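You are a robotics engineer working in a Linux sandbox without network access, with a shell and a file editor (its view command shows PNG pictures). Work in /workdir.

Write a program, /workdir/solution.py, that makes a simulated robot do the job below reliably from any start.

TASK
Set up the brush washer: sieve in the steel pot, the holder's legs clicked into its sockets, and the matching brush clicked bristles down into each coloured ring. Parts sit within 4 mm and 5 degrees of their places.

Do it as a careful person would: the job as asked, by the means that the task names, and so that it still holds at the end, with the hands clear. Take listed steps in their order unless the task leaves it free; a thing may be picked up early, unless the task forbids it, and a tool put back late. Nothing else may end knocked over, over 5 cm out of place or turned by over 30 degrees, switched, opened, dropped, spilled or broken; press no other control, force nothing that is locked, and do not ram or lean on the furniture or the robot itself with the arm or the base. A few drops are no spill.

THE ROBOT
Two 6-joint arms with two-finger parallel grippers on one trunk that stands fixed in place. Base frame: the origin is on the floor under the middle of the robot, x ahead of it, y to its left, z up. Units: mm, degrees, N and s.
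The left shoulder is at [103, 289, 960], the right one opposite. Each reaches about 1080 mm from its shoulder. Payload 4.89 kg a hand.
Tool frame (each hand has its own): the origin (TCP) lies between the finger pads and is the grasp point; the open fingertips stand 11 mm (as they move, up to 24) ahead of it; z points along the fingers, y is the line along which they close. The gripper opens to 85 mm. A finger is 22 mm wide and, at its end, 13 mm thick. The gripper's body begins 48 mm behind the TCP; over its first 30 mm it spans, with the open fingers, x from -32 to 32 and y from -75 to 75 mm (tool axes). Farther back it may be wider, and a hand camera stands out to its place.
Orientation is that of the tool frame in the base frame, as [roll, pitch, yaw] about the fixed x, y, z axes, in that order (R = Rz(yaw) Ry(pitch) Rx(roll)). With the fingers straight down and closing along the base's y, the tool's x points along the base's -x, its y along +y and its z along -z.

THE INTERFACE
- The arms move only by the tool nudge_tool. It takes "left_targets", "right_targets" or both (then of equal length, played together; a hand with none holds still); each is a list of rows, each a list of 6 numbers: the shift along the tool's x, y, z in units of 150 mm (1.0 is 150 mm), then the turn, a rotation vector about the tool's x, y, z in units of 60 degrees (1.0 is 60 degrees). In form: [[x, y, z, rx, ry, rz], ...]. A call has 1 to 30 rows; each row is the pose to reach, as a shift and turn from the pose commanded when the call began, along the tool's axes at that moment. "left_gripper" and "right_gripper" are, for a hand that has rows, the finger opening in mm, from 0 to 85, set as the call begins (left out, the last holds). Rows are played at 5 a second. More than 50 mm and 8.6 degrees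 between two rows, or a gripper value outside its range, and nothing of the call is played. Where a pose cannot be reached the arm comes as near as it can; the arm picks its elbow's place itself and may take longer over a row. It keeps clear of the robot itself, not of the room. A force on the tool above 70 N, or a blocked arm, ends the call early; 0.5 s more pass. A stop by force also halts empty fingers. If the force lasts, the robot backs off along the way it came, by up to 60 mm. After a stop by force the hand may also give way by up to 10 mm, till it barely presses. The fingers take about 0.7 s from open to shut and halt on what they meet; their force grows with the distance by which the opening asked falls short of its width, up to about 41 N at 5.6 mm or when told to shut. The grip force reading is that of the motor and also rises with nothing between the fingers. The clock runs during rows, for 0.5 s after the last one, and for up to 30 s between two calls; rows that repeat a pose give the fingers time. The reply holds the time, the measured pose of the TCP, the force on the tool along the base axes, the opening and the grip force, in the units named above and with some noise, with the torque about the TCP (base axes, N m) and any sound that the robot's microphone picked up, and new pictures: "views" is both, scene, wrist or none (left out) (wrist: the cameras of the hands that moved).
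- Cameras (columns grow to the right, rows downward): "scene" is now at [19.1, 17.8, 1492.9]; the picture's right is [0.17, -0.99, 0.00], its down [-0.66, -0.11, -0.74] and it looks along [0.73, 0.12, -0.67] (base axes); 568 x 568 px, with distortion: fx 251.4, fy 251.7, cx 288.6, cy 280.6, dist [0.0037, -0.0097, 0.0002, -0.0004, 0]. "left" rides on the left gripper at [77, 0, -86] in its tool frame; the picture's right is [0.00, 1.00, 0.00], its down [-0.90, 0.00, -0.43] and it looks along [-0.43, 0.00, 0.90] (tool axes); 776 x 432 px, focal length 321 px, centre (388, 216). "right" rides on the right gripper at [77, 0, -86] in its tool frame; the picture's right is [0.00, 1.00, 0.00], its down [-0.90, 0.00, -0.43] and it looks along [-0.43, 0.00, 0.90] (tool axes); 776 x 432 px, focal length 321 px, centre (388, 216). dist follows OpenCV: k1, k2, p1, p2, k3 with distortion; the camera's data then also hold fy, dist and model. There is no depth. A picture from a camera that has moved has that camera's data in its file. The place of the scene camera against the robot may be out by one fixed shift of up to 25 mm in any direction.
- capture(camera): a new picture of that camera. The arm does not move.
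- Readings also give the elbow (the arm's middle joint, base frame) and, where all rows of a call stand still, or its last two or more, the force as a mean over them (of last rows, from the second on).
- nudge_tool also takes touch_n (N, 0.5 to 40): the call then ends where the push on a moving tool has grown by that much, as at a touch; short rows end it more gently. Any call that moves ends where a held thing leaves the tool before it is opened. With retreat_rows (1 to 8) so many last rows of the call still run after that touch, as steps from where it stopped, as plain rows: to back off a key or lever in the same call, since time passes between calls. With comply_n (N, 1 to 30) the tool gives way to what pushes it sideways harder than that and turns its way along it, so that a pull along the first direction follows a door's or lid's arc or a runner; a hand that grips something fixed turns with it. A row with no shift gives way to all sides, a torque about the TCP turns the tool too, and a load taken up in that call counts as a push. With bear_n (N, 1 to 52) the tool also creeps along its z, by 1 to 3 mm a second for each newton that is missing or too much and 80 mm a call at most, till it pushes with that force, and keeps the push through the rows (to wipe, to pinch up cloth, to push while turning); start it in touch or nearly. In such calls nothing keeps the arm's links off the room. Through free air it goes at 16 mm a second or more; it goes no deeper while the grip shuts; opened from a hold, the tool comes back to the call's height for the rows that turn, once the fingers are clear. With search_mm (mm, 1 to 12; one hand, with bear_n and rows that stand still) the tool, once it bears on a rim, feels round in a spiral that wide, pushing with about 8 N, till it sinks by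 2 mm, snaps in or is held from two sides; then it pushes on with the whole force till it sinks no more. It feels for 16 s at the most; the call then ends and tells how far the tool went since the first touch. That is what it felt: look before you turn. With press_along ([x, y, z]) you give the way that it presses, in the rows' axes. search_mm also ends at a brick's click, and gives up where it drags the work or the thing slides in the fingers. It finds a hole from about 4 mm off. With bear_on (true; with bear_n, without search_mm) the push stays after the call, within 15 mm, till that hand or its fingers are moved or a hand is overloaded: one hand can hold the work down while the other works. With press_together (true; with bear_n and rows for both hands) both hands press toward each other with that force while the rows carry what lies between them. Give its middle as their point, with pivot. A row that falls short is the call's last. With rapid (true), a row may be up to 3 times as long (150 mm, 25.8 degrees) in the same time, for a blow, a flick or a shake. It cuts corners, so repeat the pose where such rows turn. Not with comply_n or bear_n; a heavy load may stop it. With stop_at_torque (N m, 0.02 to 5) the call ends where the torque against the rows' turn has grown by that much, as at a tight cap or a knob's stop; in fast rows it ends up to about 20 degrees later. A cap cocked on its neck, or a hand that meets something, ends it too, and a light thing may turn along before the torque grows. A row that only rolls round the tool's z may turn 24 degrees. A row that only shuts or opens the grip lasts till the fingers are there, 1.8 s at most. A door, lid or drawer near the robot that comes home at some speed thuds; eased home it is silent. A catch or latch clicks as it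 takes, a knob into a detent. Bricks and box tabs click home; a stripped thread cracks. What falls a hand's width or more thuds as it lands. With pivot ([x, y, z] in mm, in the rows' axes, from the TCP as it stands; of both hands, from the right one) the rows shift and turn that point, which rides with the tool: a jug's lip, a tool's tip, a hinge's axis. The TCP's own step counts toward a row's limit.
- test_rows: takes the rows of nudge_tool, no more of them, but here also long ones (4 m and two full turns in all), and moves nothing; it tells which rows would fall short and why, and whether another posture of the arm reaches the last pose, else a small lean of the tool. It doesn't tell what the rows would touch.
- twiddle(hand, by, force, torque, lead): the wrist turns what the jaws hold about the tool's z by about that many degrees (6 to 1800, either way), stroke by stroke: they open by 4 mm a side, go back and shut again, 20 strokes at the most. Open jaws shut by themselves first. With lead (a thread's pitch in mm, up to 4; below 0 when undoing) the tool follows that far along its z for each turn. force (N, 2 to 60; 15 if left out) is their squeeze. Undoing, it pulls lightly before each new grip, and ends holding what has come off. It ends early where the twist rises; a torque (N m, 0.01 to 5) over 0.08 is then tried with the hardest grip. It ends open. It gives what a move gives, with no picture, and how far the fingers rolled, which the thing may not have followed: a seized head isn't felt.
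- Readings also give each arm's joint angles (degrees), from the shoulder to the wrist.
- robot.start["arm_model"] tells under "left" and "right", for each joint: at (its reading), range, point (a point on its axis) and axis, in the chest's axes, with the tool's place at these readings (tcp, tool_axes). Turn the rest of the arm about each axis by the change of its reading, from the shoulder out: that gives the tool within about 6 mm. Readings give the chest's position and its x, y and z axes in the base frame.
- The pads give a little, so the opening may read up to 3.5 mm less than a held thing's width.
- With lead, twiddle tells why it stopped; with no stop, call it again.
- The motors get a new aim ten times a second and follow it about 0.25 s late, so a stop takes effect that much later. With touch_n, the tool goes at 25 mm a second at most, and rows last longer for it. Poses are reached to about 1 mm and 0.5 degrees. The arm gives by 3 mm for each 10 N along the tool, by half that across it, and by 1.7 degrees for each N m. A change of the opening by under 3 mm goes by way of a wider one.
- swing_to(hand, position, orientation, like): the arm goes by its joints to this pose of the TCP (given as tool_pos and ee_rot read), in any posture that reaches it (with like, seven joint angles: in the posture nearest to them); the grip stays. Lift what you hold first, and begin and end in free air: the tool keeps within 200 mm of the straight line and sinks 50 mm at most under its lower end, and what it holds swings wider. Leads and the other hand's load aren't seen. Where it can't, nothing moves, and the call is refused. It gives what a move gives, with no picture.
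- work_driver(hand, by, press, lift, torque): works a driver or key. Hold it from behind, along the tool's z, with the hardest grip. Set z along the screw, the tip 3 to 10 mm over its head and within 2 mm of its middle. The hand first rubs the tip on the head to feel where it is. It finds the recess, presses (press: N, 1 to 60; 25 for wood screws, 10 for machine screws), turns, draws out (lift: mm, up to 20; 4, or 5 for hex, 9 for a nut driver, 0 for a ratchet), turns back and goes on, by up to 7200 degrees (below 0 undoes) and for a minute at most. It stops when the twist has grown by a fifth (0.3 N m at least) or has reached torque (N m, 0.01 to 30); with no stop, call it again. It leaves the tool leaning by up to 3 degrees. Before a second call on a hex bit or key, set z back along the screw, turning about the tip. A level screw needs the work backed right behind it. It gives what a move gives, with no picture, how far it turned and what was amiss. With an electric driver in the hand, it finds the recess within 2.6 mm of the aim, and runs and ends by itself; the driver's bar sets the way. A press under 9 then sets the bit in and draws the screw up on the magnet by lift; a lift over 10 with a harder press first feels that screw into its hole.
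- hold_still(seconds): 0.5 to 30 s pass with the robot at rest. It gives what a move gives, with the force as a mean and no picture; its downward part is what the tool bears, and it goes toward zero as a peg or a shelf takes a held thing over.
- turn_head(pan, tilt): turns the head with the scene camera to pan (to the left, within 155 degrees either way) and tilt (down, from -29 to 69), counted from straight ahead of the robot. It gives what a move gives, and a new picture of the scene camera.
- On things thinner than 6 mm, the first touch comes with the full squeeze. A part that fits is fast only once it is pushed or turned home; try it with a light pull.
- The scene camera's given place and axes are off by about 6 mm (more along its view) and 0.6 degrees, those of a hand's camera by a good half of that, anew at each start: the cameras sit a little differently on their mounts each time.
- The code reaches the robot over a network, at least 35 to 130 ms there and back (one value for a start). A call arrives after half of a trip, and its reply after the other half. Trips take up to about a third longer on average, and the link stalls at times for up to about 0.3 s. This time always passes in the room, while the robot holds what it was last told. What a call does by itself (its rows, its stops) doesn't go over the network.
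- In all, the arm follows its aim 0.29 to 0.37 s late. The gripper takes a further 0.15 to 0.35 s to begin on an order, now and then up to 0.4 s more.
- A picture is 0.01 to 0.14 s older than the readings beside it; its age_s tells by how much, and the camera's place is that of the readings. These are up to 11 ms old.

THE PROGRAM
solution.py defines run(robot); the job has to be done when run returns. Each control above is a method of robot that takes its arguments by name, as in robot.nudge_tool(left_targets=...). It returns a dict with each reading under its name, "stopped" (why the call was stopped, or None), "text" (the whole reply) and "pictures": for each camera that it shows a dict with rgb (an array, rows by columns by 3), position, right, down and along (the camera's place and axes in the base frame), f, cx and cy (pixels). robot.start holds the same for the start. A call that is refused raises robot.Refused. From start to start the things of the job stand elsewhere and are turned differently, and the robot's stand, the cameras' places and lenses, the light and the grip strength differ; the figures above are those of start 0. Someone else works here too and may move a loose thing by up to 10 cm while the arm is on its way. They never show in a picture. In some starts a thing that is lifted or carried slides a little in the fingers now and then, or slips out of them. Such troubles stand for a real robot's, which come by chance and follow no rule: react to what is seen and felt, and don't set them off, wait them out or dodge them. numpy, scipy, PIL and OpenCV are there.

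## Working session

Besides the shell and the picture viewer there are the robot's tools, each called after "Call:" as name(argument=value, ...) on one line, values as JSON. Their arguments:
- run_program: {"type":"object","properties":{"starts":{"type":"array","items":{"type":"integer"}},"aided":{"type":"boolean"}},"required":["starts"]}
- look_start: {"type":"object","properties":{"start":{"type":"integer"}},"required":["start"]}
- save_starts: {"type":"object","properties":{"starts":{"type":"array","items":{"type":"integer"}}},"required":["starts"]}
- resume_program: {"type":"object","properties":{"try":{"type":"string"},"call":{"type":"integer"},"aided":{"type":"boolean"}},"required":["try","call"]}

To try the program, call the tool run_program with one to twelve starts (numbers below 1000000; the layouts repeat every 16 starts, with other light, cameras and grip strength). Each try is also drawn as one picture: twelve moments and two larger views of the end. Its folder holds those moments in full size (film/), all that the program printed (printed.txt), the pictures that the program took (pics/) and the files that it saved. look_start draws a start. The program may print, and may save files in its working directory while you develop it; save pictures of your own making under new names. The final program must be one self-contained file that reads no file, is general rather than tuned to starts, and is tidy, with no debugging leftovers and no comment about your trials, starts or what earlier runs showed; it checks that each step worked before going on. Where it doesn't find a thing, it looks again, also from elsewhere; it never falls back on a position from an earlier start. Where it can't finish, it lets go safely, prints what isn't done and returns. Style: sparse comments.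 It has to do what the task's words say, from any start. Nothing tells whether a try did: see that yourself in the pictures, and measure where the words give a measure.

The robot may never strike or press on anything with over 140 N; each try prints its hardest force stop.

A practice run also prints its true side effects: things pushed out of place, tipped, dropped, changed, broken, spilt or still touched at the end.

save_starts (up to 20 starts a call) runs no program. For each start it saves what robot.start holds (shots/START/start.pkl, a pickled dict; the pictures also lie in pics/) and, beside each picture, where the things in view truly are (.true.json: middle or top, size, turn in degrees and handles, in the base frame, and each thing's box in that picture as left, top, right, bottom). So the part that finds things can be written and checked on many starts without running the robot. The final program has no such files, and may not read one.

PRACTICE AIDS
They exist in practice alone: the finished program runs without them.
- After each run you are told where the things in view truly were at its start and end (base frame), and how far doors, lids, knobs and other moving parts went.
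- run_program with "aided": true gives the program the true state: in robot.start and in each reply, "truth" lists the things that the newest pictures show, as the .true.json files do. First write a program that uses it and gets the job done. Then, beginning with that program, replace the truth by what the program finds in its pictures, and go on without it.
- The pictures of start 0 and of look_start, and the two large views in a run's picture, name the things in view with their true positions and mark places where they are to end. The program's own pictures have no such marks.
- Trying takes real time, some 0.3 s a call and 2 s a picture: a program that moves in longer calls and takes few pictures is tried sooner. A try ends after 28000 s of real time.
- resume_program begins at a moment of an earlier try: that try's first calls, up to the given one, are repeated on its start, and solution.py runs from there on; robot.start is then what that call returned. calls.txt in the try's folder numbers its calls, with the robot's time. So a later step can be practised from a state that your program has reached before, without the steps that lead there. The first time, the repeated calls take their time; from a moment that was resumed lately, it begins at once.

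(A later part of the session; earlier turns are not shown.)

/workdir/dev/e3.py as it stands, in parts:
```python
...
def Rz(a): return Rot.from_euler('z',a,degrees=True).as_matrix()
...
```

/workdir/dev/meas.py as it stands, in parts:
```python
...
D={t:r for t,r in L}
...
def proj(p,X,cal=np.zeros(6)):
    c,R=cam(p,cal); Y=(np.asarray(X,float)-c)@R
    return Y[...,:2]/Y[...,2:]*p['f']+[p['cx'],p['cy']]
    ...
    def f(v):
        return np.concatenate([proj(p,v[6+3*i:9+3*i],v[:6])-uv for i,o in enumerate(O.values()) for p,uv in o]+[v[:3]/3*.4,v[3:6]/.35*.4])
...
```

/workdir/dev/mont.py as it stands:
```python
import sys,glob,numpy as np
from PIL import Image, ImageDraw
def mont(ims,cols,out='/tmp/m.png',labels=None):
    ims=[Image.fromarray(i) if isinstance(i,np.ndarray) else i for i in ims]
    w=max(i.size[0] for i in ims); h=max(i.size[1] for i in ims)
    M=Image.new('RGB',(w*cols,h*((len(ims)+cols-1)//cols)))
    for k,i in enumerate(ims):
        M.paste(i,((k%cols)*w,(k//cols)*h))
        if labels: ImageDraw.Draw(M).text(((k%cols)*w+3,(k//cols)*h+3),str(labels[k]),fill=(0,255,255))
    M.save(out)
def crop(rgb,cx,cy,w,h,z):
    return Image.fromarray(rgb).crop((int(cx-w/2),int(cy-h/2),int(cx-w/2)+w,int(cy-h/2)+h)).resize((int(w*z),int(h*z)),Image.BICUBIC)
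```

View /tmp/m.png

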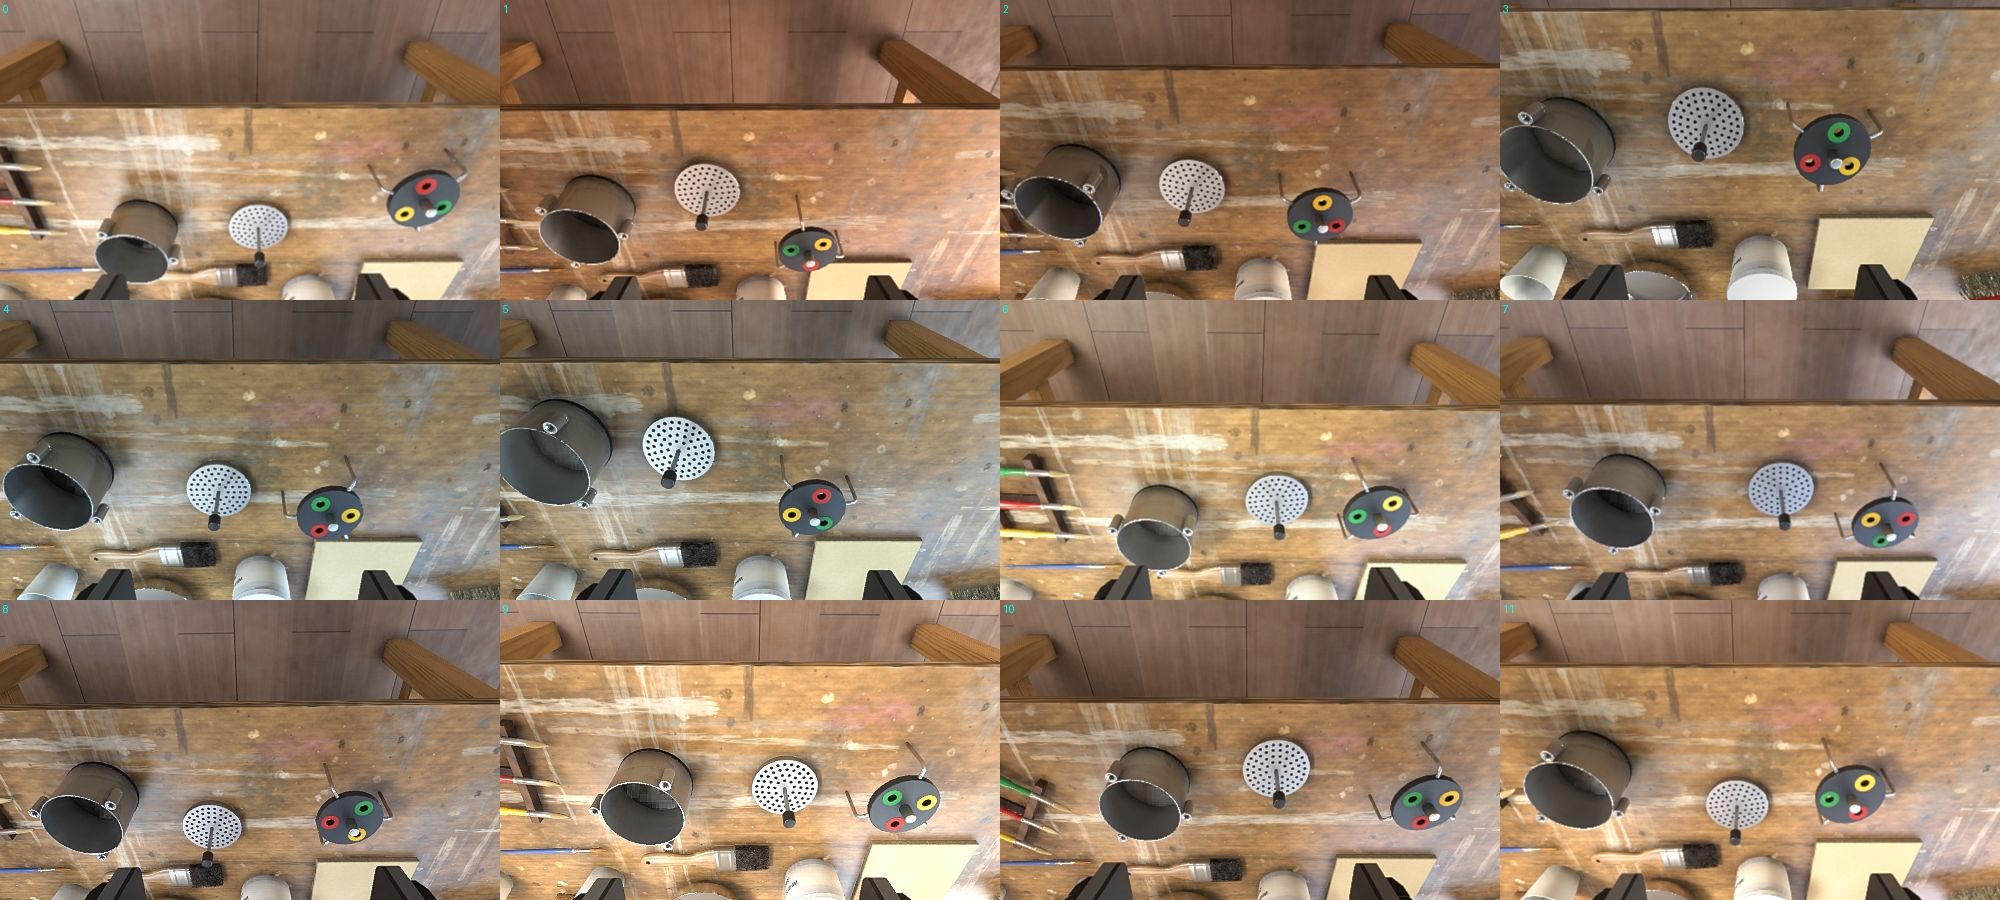

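```bash
cd /workdir; cat > dev/q.py <<'EOF'
import pickle,sys,numpy as np
L=pickle.load(open(sys.argv[1]+'/log.pkl','rb')); h=sys.argv[2]
for i,(t,r) in enumerate(L):
    if int(sys.argv[3])<=i<=int(sys.argv[4]) and h+'_tool_pos' in r:
        print(i,t,r['time_s'],r[h+'_tool_pos'],r[h+'_ee_rot'],r[h+'_joint angles'],r[h+'_grip_width'],[l[:150] for l in r['text'].split('\n') if not l.startswith(('left_','right_','chest','head','time_s','truth','left j','right j'))])
EOF
python3 dev/q.py runs/005_start8 left 9 14; python3 dev/q.py runs/005_start6 left 21 25; grep -n '^b_' runs/005_start0/printed.txt | sed -n 14,26p | cut -c1-150;  python3 dev/q.py runs/005_start0 right 53 66
```

```text
9 s_at 23.6 [954.0, 345.3, 888.1] [-180.0, -0.1, -180.0] [-3.8, 68.6, 0.0, 19.2, 87.8, 90.0, -3.8] 50.5 []
10 s_grip 26.1 [954.1, 345.3, 888.2] [-180.0, 0.0, -180.0] [-3.8, 68.6, 0.0, 19.3, 87.8, 90.0, -3.8] 15.5 []
11 s_up 27.7 [953.1, 345.0, 942.9] [-180.0, 0.2, 180.0] [-3.8, 72.9, 0.0, 2.3, 75.5, 90.0, -3.8] 15.5 ['left hand out of reach, approached as far as the arm can: row 4 (row 4: joint 3 at its end (1 is at the shoulder); short by 19.0 mm and 0.0 degrees)']
12 s_side 30.0 [835.8, 231.9, 942.6] [-180.0, 0.2, 180.0] [4.0, 45.2, 0.0, 55.9, 101.2, 90.0, 4.0] 15.5 []
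13 s_over 32.0 [835.7, 120.8, 941.0] [-179.7, 0.3, -180.0] [11.7, 50.8, 0.0, 45.9, 97.0, 89.8, 11.8] 15.5 []
14 s_in 35.0 [834.9, 87.2, 913.0] [-179.7, 0.2, -180.0] [14.0, 53.8, 0.0, 44.4, 98.5, 89.8, 14.0] 15.5 ["stopped in row 12 (left hand): the force on the tool changed by as much as was asked; the commanded pose now lies on the row's line, as far along as t"]
21 h_grip 52.1 [830.4, 522.3, 894.1] [179.9, 0.0, -151.1] [-17.5, 44.1, 0.0, 65.1, 109.2, 90.1, 11.4] 13.7 []
22 h_up 54.0 [829.5, 520.9, 988.0] [179.8, 0.0, -151.1] [-17.4, 40.6, 0.0, 57.1, 97.6, 90.2, 11.5] 13.7 []
23 h_side 56.8 [938.6, 343.4, 988.9] [-180.0, 0.3, 145.8] [-3.8, 69.6, 0.0, 2.1, 72.0, 89.9, -38.0] 13.7 ['left hand out of reach, approached as far as the arm can: row 10 (row 10: joint 3 at its end (1 is at the shoulder); short by 18.0 mm and 5.0 degrees)']
24 h_over 58.8 [868.4, 244.4, 983.0] [-180.0, 0.2, 145.8] [2.9, 49.6, 0.0, 42.0, 91.8, 89.9, -31.3] 13.7 []
25 h_touch 64.3 [870.8, 245.8, 938.6] [-180.0, 0.2, 145.8] [2.8, 50.6, 0.0, 46.6, 97.4, 89.9, -31.4] 13.7 []
55:b_push right 111.4 err [-0.9  1.4 -0.4] [-0.1  0.1 -0.2] z 1011.2 F [-0.1, 0.1, -0.7] w 12.2 41.1  
56:b_push right 112.8 err [-0.7  0.7 -0.5] [-0.2 -0.  -0.1] z 1008.1 F [-0.8, -1.8, 2.3] w 12.2 40.9  snap
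57:b_unload right 113.9 err [-0.2  0.5  0. ] [-0.4 -0.  -0.2] z 1008.1 F [1.1, -2.5, 0.4] w 12.2 40.9  
58:b_open right 116.0 err [-0.4  1.8 -0.1] [ 0.2  0.  -0.1] z 1008.0 F [0.2, -0.5, 0.6] w 32.4 0.0  
59:b_done right 117.9 err [ 0.4  2.5 -0.4] [ 0.2  0.  -0.1] z 1050.0 F [-0.1, -0.5, 0.5] w 32.4 0.0  
61:b_above right 121.5 err [ 7.4 15.1 12.1] [10.9 -6.2 -5.1] z 971.0 F [-0.8, -0.1, 0.5] w 32.4 0.1  
62:b_near right 123.3 err [16.6 30.6 13.7] [10.9 -6.1 -5.2] z 887.6 F [-0.1, -0.3, 0.4] w 32.4 0.0  
63:b_at right 124.8 err [23.1 39.3 14.8] [10.9 -6.1 -5.2] z 843.7 F [0.6, 0.7, 0.0] w 32.4 0.1  
64:b_grip right 127.3 err [23.2 39.3 14.8] [10.9 -6.1 -5.2] z 843.7 F [0.6, 0.2, -0.1] w 0.2 30.2  
65:b_up right 128.8 err [17.9 31.5 13. ] [10.9 -6.1 -5.2] z 881.9 F [-0.2, 1.1, -0.4] w 0.2 29.4  
66:b_back right 129.7 err [ 13.3 -11.5 -26.6] [11.  -6.2 -5.1] z 892.3 F [0.0, 0.5, -0.7] w 0.2 30.2  
67:b_stage right 134.1 err [-10.5 -53.4 -21.9] [10.9 -6.2 -5.1] z 1111.7 F [0.1, -0.7, 0.1] w 0.2 29.5  
69:b_fwd right 135.7 err [ -3.4 -60.8  -0.2] [10.9 -6.2 -5.1] z 1126.4 F [0.5, 0.8, 0.4] w 0.2 30.2  
53 b_done 117.9 [844.6, 141.7, 1050.0] [179.6, 65.1, -144.9] [25.3, 51.7, 0.0, 62.7, 179.1, 80.7, -4.2] 32.4 []
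55 b_above 121.5 [787.7, 42.0, 971.0] [-175.0, -13.4, -100.8] [27.3, 70.9, 0.0, 2.3, 68.8, 103.6, -52.0] 32.4 ['right hand out of reach, approached as far as the arm can: row 14 (row 14: joint 3 at its end (1 is at the shoulder); short by 9.0 mm and 7.0 degrees)']
56 b_near 123.3 [796.9, 57.5, 887.6] [-175.1, -13.4, -100.8] [27.9, 71.8, 0.0, 12.6, 79.8, 103.5, -51.3] 32.4 []
57 b_at 124.8 [803.4, 66.2, 843.7] [-175.1, -13.4, -100.8] [28.2, 76.7, 0.0, 9.1, 81.1, 103.5, -51.0] 32.4 []
58 b_grip 127.3 [803.5, 66.2, 843.7] [-175.1, -13.4, -100.8] [28.2, 76.6, 0.0, 9.2, 81.2, 103.5, -51.0] 0.2 []
59 b_up 128.8 [798.2, 58.4, 881.9] [-175.1, -13.4, -100.8] [27.9, 72.4, 0.0, 12.2, 80.1, 103.5, -51.3] 0.2 []
60 b_back 129.7 [797.1, 65.3, 892.3] [-175.0, -13.3, -100.8] [28.3, 76.3, 0.0, 2.7, 74.6, 103.5, -51.0] 0.2 ['right hand out of reach, approached as far as the arm can: row 1 (row 1: joint 3 at its end (1 is at the shoulder); short by 11.0 mm and 0.0 degrees)']
61 b_stage 134.1 [795.3, 60.3, 1111.7] [157.3, 75.1, -171.0] [21.4, 40.3, 0.0, 82.4, 198.8, 79.2, 3.2] 0.2 []
63 b_fwd 135.7 [868.4, 130.4, 1126.4] [157.4, 75.0, -170.9] [24.4, 52.6, 0.0, 57.0, 185.7, 82.2, 3.9] 0.2 []
64 b_over 137.0 [870.0, 133.9, 1104.6] [157.3, 75.1, -170.9] [24.6, 54.3, 0.0, 57.1, 187.6, 82.4, 4.0] 0.2 []
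```

```bash
cd /workdir/dev; cat > tl.py <<'EOF'
import pickle,sys,numpy as np
for s in range(12):
    L=pickle.load(open(f'../runs/005_start{s}/log.pkl','rb')); last={}
    for i,(t,r) in enumerate(L):
        for x in r.get('truth') or []:
            n=x['name']; c=np.array(x['centre'])
            if n in last and np.linalg.norm(c-last[n][0])>6 and c[2]<850 and last[n][0][2]<850: print(s,n,last[n][1],last[n][0],'->',t,c,x.get('yaw'),r['left_tool_pos'])
            last[n]=(c,t)
EOF
python3 tl.py; cat > geo.py <<'EOF'
from meas import *
cal=np.array([-0.98,1.42,-2.16,0.04,-0.06,0.04])
def rect(p,c,z,half,res,cal=cal,ang=0):
    g=np.arange(-half,half+1e-6,res); X,Y=np.meshgrid(g,g); P=np.stack([X,Y,0*X],-1)@Rz(ang).T+[c[0],c[1],z]
    uv=proj(p,P,cal).astype('f4'); return cv2.remap(p['rgb'],uv[...,0],uv[...,1],cv2.INTER_CUBIC)
a=rect(D['holdertop']['pictures']['left'],(757.9,526.3),868.1,70,.25)
b=rect(D['sievetop']['pictures']['left'],(743.4,327.8),814,70,.25)
c=rect(D['pottop']['pictures']['left'],(770.7,153),880.6,70,.25)
def radial(im,c,rmax):
    Y,X=np.mgrid[:im.shape[0],:im.shape[1]]; r=np.hypot(X*.25-70-c[0],Y*.25-70-c[1]); g=im.astype(float).max(2)
    return ' '.join('%g:%d'%(k,g[abs(r-k)<.25].mean()) for k in np.arange(rmax[0],rmax[1],.5))
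print(radial(a,(-24.5,11.6),(3,15))); print(radial(a,(0,0),(41,49))); print(radial(b,(0,0),(9,50))); print(radial(c,(0,0),(47,55))); print(radial(c,(-1.8,59),(0,9)))
mont([a,b,c],3,'/tmp/m.png')
L2=pickle.load(open('../runs/004_start13/log.pkl','rb'))
p=[r for t,r in L if t=='brush1'][0]['pictures']['right']
g=np.arange(-125,125,.125);h=np.arange(-15,15,.125); X,Y=np.meshgrid(g,h)
ims=[]
for c in ((745,-33),(685,-31)):
    P=np.stack([X,Y,0*X],-1)@Rz(-91.5).T+[*c,818]; uv=proj(p,P).astype('f4'); im=cv2.remap(p['rgb'],uv[...,0],uv[...,1],cv2.INTER_CUBIC)
    ims.append(im); k=0 if c[0]==745 else 1; f=im.astype(float); ch=f[...,k]-np.maximum(f[...,1-k],f[...,2])
    d=np.gradient(cv2.GaussianBlur(ch,(0,0),3),axis=0)
    print(' '.join('%d:%.1f'%(g[i],(d[:,i].argmin()-d[:,i].argmax())*.125) for i in range(500,1950,32)))
    e=np.gradient(cv2.GaussianBlur(ch,(0,0),3)[105:135].mean(0)); print(g[e.argmax()],g[e.argmin()])
mont(ims,1,'/tmp/m2.png')
EOF
python3 geo.py
```

```text
0 green bristle brush b_at [777. -35. 821.] -> b_grip [770. -35. 822.] -175.0 [829.6, 288.3, 1117.5]
2 round sieve s_grip [818. 264. 845.] -> s_up [830. 262. 845.] -44.0 [817.9, 264.2, 980.2]
4 round sieve s_above [832. 304. 845.] -> s_near [782. 225. 845.] -28.0 [833.7, 302.9, 926.2]
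7 round sieve pot [830. 399. 845.] -> s_above [778. 341. 845.] -55.0 [830.3, 397.8, 957.0]
8 round sieve pot [900. 281. 845.] -> s_above [955. 344. 845.] -8.0 [901.4, 279.8, 957.9]
8 steel pot s_side [844. 123. 840.] -> s_over [843.  25. 840.] -77.0 [835.7, 120.8, 941.0]
8 red bristle brush s_side [ 846. -118.  818.] -> s_over [ 847. -138.  818.] -175.0 [835.7, 120.8, 941.0]
8 steel pot s_over [843.  25. 840.] -> s_in [843. -11. 840.] -77.0 [834.9, 87.2, 913.0]
8 red bristle brush s_over [ 847. -138.  818.] -> s_in [ 849. -174.  817.] 160.0 [834.9, 87.2, 913.0]
8 yellow bristle brush s_over [ 906. -114.  818.] -> s_in [ 906. -124.  818.] -176.0 [834.9, 87.2, 913.0]
8 green bristle brush s_over [ 786. -123.  818.] -> s_in [ 786. -132.  818.] -176.0 [834.9, 87.2, 913.0]
8 brush rest s_over [ 844. -105.  809.] -> s_in [ 844. -115.  809.] -86.0 [834.9, 87.2, 913.0]
3:113 3.5:112 4:100 4.5:83 5:82 5.5:123 6:187 6.5:210 7:206 7.5:205 8:204 8.5:204 9:204 9.5:203 10:202 10.5:203 11:207 11.5:197 12:143 12.5:79 13:56 13.5:56 14:57 14.5:57
41:61 41.5:61 42:61 42.5:61 43:70 43.5:102 44:124 44.5:125 45:124 45.5:125 46:125 46.5:125 47:126 47.5:127 48:127 48.5:128
9:58 9.5:64 10:76 10.5:91 11:104 11.5:115 12:119 12.5:112 13:101 13.5:95 14:94 14.5:96 15:101 15.5:112 16:128 16.5:145 17:153 17.5:153 18:152 18.5:151 19:152 19.5:154 20:155 20.5:150 21:134 21.5:115 22:103 22.5:98 23:96 23.5:97 24:102 24.5:112 25:130 25.5:147 26:156 26.5:156 27:154 27.5:154 28:154 28.5:156 29:158 29.5:153 30:137 30.5:118 31:104 31.5:98 32:96 32.5:97 33:102 33.5:113 34:130 34.5:148 35:158 35.5:158 36:157 36.5:158 37:159 37.5:155 38:140 38.5:120 39:104 39.5:96 40:93 40.5:94 41:100 41.5:111 42:130 42.5:148 43:159 43.5:160 44:158 44.5:157 45:159 45.5:163 46:165 46.5:149 47:115 47.5:93 48:91 48.5:96 49:99 49.5:101
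47:60 47.5:60 48:61 48.5:61 49:61 49.5:59 50:61 50.5:87 51:135 51.5:163 52:142 52.5:122 53:126 53.5:133 54:136 54.5:138
0:40 0.5:40 1:41 1.5:44 2:48 2.5:56 3:65 3.5:87 4:125 4.5:160 5:178 5.5:178 6:174 6.5:159 7:123 7.5:112 8:124 8.5:127
-62:-8.4 -58:-11.0 -54:-8.5 -50:8.2 -46:9.4 -42:9.1 -38:9.1 -34:9.1 -30:9.1 -26:9.1 -22:10.4 -18:12.4 -14:12.5 -10:12.6 -6:12.6 -2:12.6 1:12.5 5:12.6 9:12.6 13:12.8 17:12.6 21:12.9 25:12.8 29:12.6 33:12.8 37:12.4 41:12.1 45:11.6 49:11.2 53:11.0 57:10.4 61:10.0 65:9.8 69:9.4 73:9.0 77:8.8 81:8.1 85:7.8 89:7.5 93:7.0 97:6.5 101:6.1 105:5.8 109:4.6 113:-2.9 117:20.6
-50.625 110.375
-62:13.6 -58:10.9 -54:6.5 -50:8.1 -46:9.4 -42:8.9 -38:8.9 -34:8.8 -30:8.9 -26:9.0 -22:9.5 -18:12.1 -14:12.1 -10:12.2 -6:12.2 -2:12.4 1:12.2 5:12.1 9:12.1 13:12.1 17:12.1 21:12.4 25:12.2 29:12.9 33:13.0 37:12.2 41:11.9 45:11.6 49:11.2 53:10.8 57:10.5 61:10.0 65:9.8 69:9.4 73:9.0 77:8.6 81:8.1 85:7.9 89:7.4 93:6.9 97:6.5 101:6.0 105:5.5 109:4.5 113:5.5 117:5.0
-50.25 110.5
```

View /tmp/m2.png

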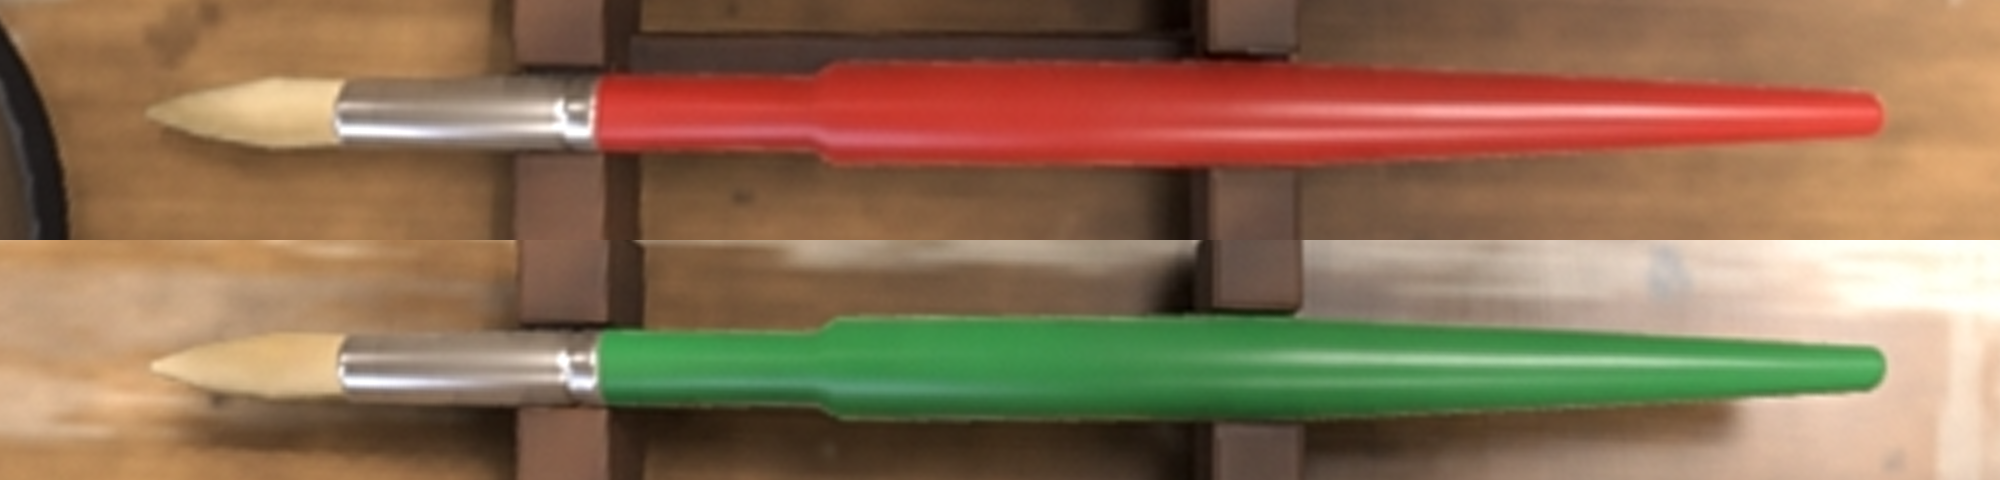

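```bash
cd /workdir/dev; python3 -c "
import pickle
from mont import *
I=[];T=[]
for s in (0,1,3,4,7,9):
    L=pickle.load(open(f'../runs/005_start{s}/log.pkl','rb'))
    k=[i for i,(t,r) in enumerate(L) if t=='b_overW' ]
    k=k[min(1,len(k)-1)]
    D={t:r for t,r in L[::-1] if r.get('pictures')}
    I.append(crop(D['b_above']['pictures']['right']['rgb'],388,216,330,432,1)); T.append(s)
    I.append(crop(L[k][1]['pictures']['left']['rgb'],388,216,330,432,1)); T.append(s)
    I.append(crop(L[k-1][1]['pictures']['right']['rgb'],388,216,330,432,1)); T.append(s)
mont(I,6,'/tmp/m.png',T)
"
cd ..; python3 - <<'EOF'
import re,numpy as np,collections
for s in (1,3,4,9,11):
    rows=[]
    for l in open(f'runs/005_start{s}/printed.txt'):
        m=re.match(r'(\w+) (\w+) [\d.]+ err \[(.*?)\] \[(.*?)\] z ([\d.]+) F \[(.*?)\]',l)
        if m: rows.append((m[1],np.array(m[3].split(),float),np.array(m[4].split(),float),float(m[5]),m[6],'snap' in l,'TOUCH' in l))
    d=collections.defaultdict(list)
    for a,b in zip(rows,rows[1:]): d[a[0]+'>'+b[0]].append((b[1]-a[1])[:2])
    print(s,{k:round(float(np.std(np.r_[v,-np.array(v)])),2) for k,v in d.items() if k in('b_push>b_push','b_above>b_near','b_fwd>b_over','b_over>b_enter','b_near>b_at','b_back>b_stage','b_enter>b_in')})
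    print('  ',[(r[0],r[3],r[4],r[5]) for r in rows if r[0] in('h_at','h_touch','h_push','h_unload')])
EOF
```

```text
1 {'b_above>b_near': 0.68, 'b_near>b_at': 1.04, 'b_back>b_stage': 1.17, 'b_fwd>b_over': 0.71, 'b_over>b_enter': 1.28, 'b_enter>b_in': 0.57, 'b_push>b_push': 0.42}
   [('h_at', 895.8, '0.4, 0.3, -0.7', False), ('h_touch', 952.4, '0.4, 0.7, 0.5', False), ('h_push', 952.2, '0.2, 1.7, 3.7', False), ('h_push', 952.1, '-0.2, 1.0, 10.5', False), ('h_push', 951.9, '-1.6, -0.2, 13.8', False), ('h_push', 950.8, '-2.1, 3.0, 17.5', True), ('h_unload', 951.0, '2.1, 2.4, 0.2', False)]
3 {'b_above>b_near': 2.06, 'b_near>b_at': 1.72, 'b_back>b_stage': 1.77, 'b_fwd>b_over': 1.28, 'b_over>b_enter': 1.8, 'b_enter>b_in': 0.65, 'b_push>b_push': 0.39}
   [('h_at', 894.0, '0.5, 0.0, -0.6', False), ('h_touch', 950.7, '-0.5, 0.3, 0.6', False), ('h_push', 950.5, '-1.4, 1.6, 3.8', False), ('h_push', 950.4, '-1.8, 1.4, 9.3', False), ('h_push', 949.2, '-6.3, 2.3, 13.8', True), ('h_unload', 949.2, '-2.4, -1.9, 3.0', False)]
4 {'b_above>b_near': 1.39, 'b_near>b_at': 1.16, 'b_back>b_stage': 0.66, 'b_fwd>b_over': 0.78, 'b_over>b_enter': 1.34, 'b_enter>b_in': 0.76, 'b_push>b_push': 0.54}
   [('h_at', 894.8, '0.3, -0.8, 0.2', False), ('h_touch', 951.3, '0.7, 0.6, 0.6', False), ('h_push', 951.3, '1.8, 0.8, 3.9', False), ('h_push', 951.1, '2.2, 0.7, 8.6', False), ('h_push', 950.8, '0.5, 0.9, 15.0', False), ('h_push', 950.2, '0.0, 2.0, 17.8', True), ('h_unload', 950.3, '2.4, 0.7, -0.7', False)]
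9 {'b_above>b_near': 0.55, 'b_near>b_at': 0.54, 'b_back>b_stage': 0.57, 'b_fwd>b_over': 0.4, 'b_over>b_enter': 0.8, 'b_enter>b_in': 0.4, 'b_push>b_push': 0.34}
   [('h_at', 895.6, '-0.2, -0.3, 0.4', False), ('h_touch', 974.8, '-0.1, 0.4, -1.6', False), ('h_push', 971.9, '-0.4, -0.6, -1.5', False), ('h_push', 969.6, '0.6, 0.5, 0.0', False), ('h_push', 965.9, '1.5, 0.1, 0.0', False), ('h_push', 963.6, '0.6, 0.7, -1.6', False), ('h_push', 960.1, '0.7, 0.6, -1.0', False), ('h_unload', 960.2, '-0.5, -0.8, -1.0', False)]
11 {'b_above>b_near': 0.9, 'b_near>b_at': 1.02, 'b_back>b_stage': 1.26, 'b_fwd>b_over': 1.19, 'b_over>b_enter': 0.94, 'b_enter>b_in': 0.65, 'b_push>b_push': 0.42}
   [('h_at', 895.0, '0.1, -0.5, 0.1', False), ('h_touch', 951.6, '0.2, 0.6, 0.5', False), ('h_push', 951.5, '1.0, 0.0, 5.8', False), ('h_push', 951.4, '0.4, 0.3, 10.9', False), ('h_push', 950.3, '-0.8, 0.2, 15.6', True), ('h_unload', 950.4, '-1.6, -1.7, 2.6', False)]
```

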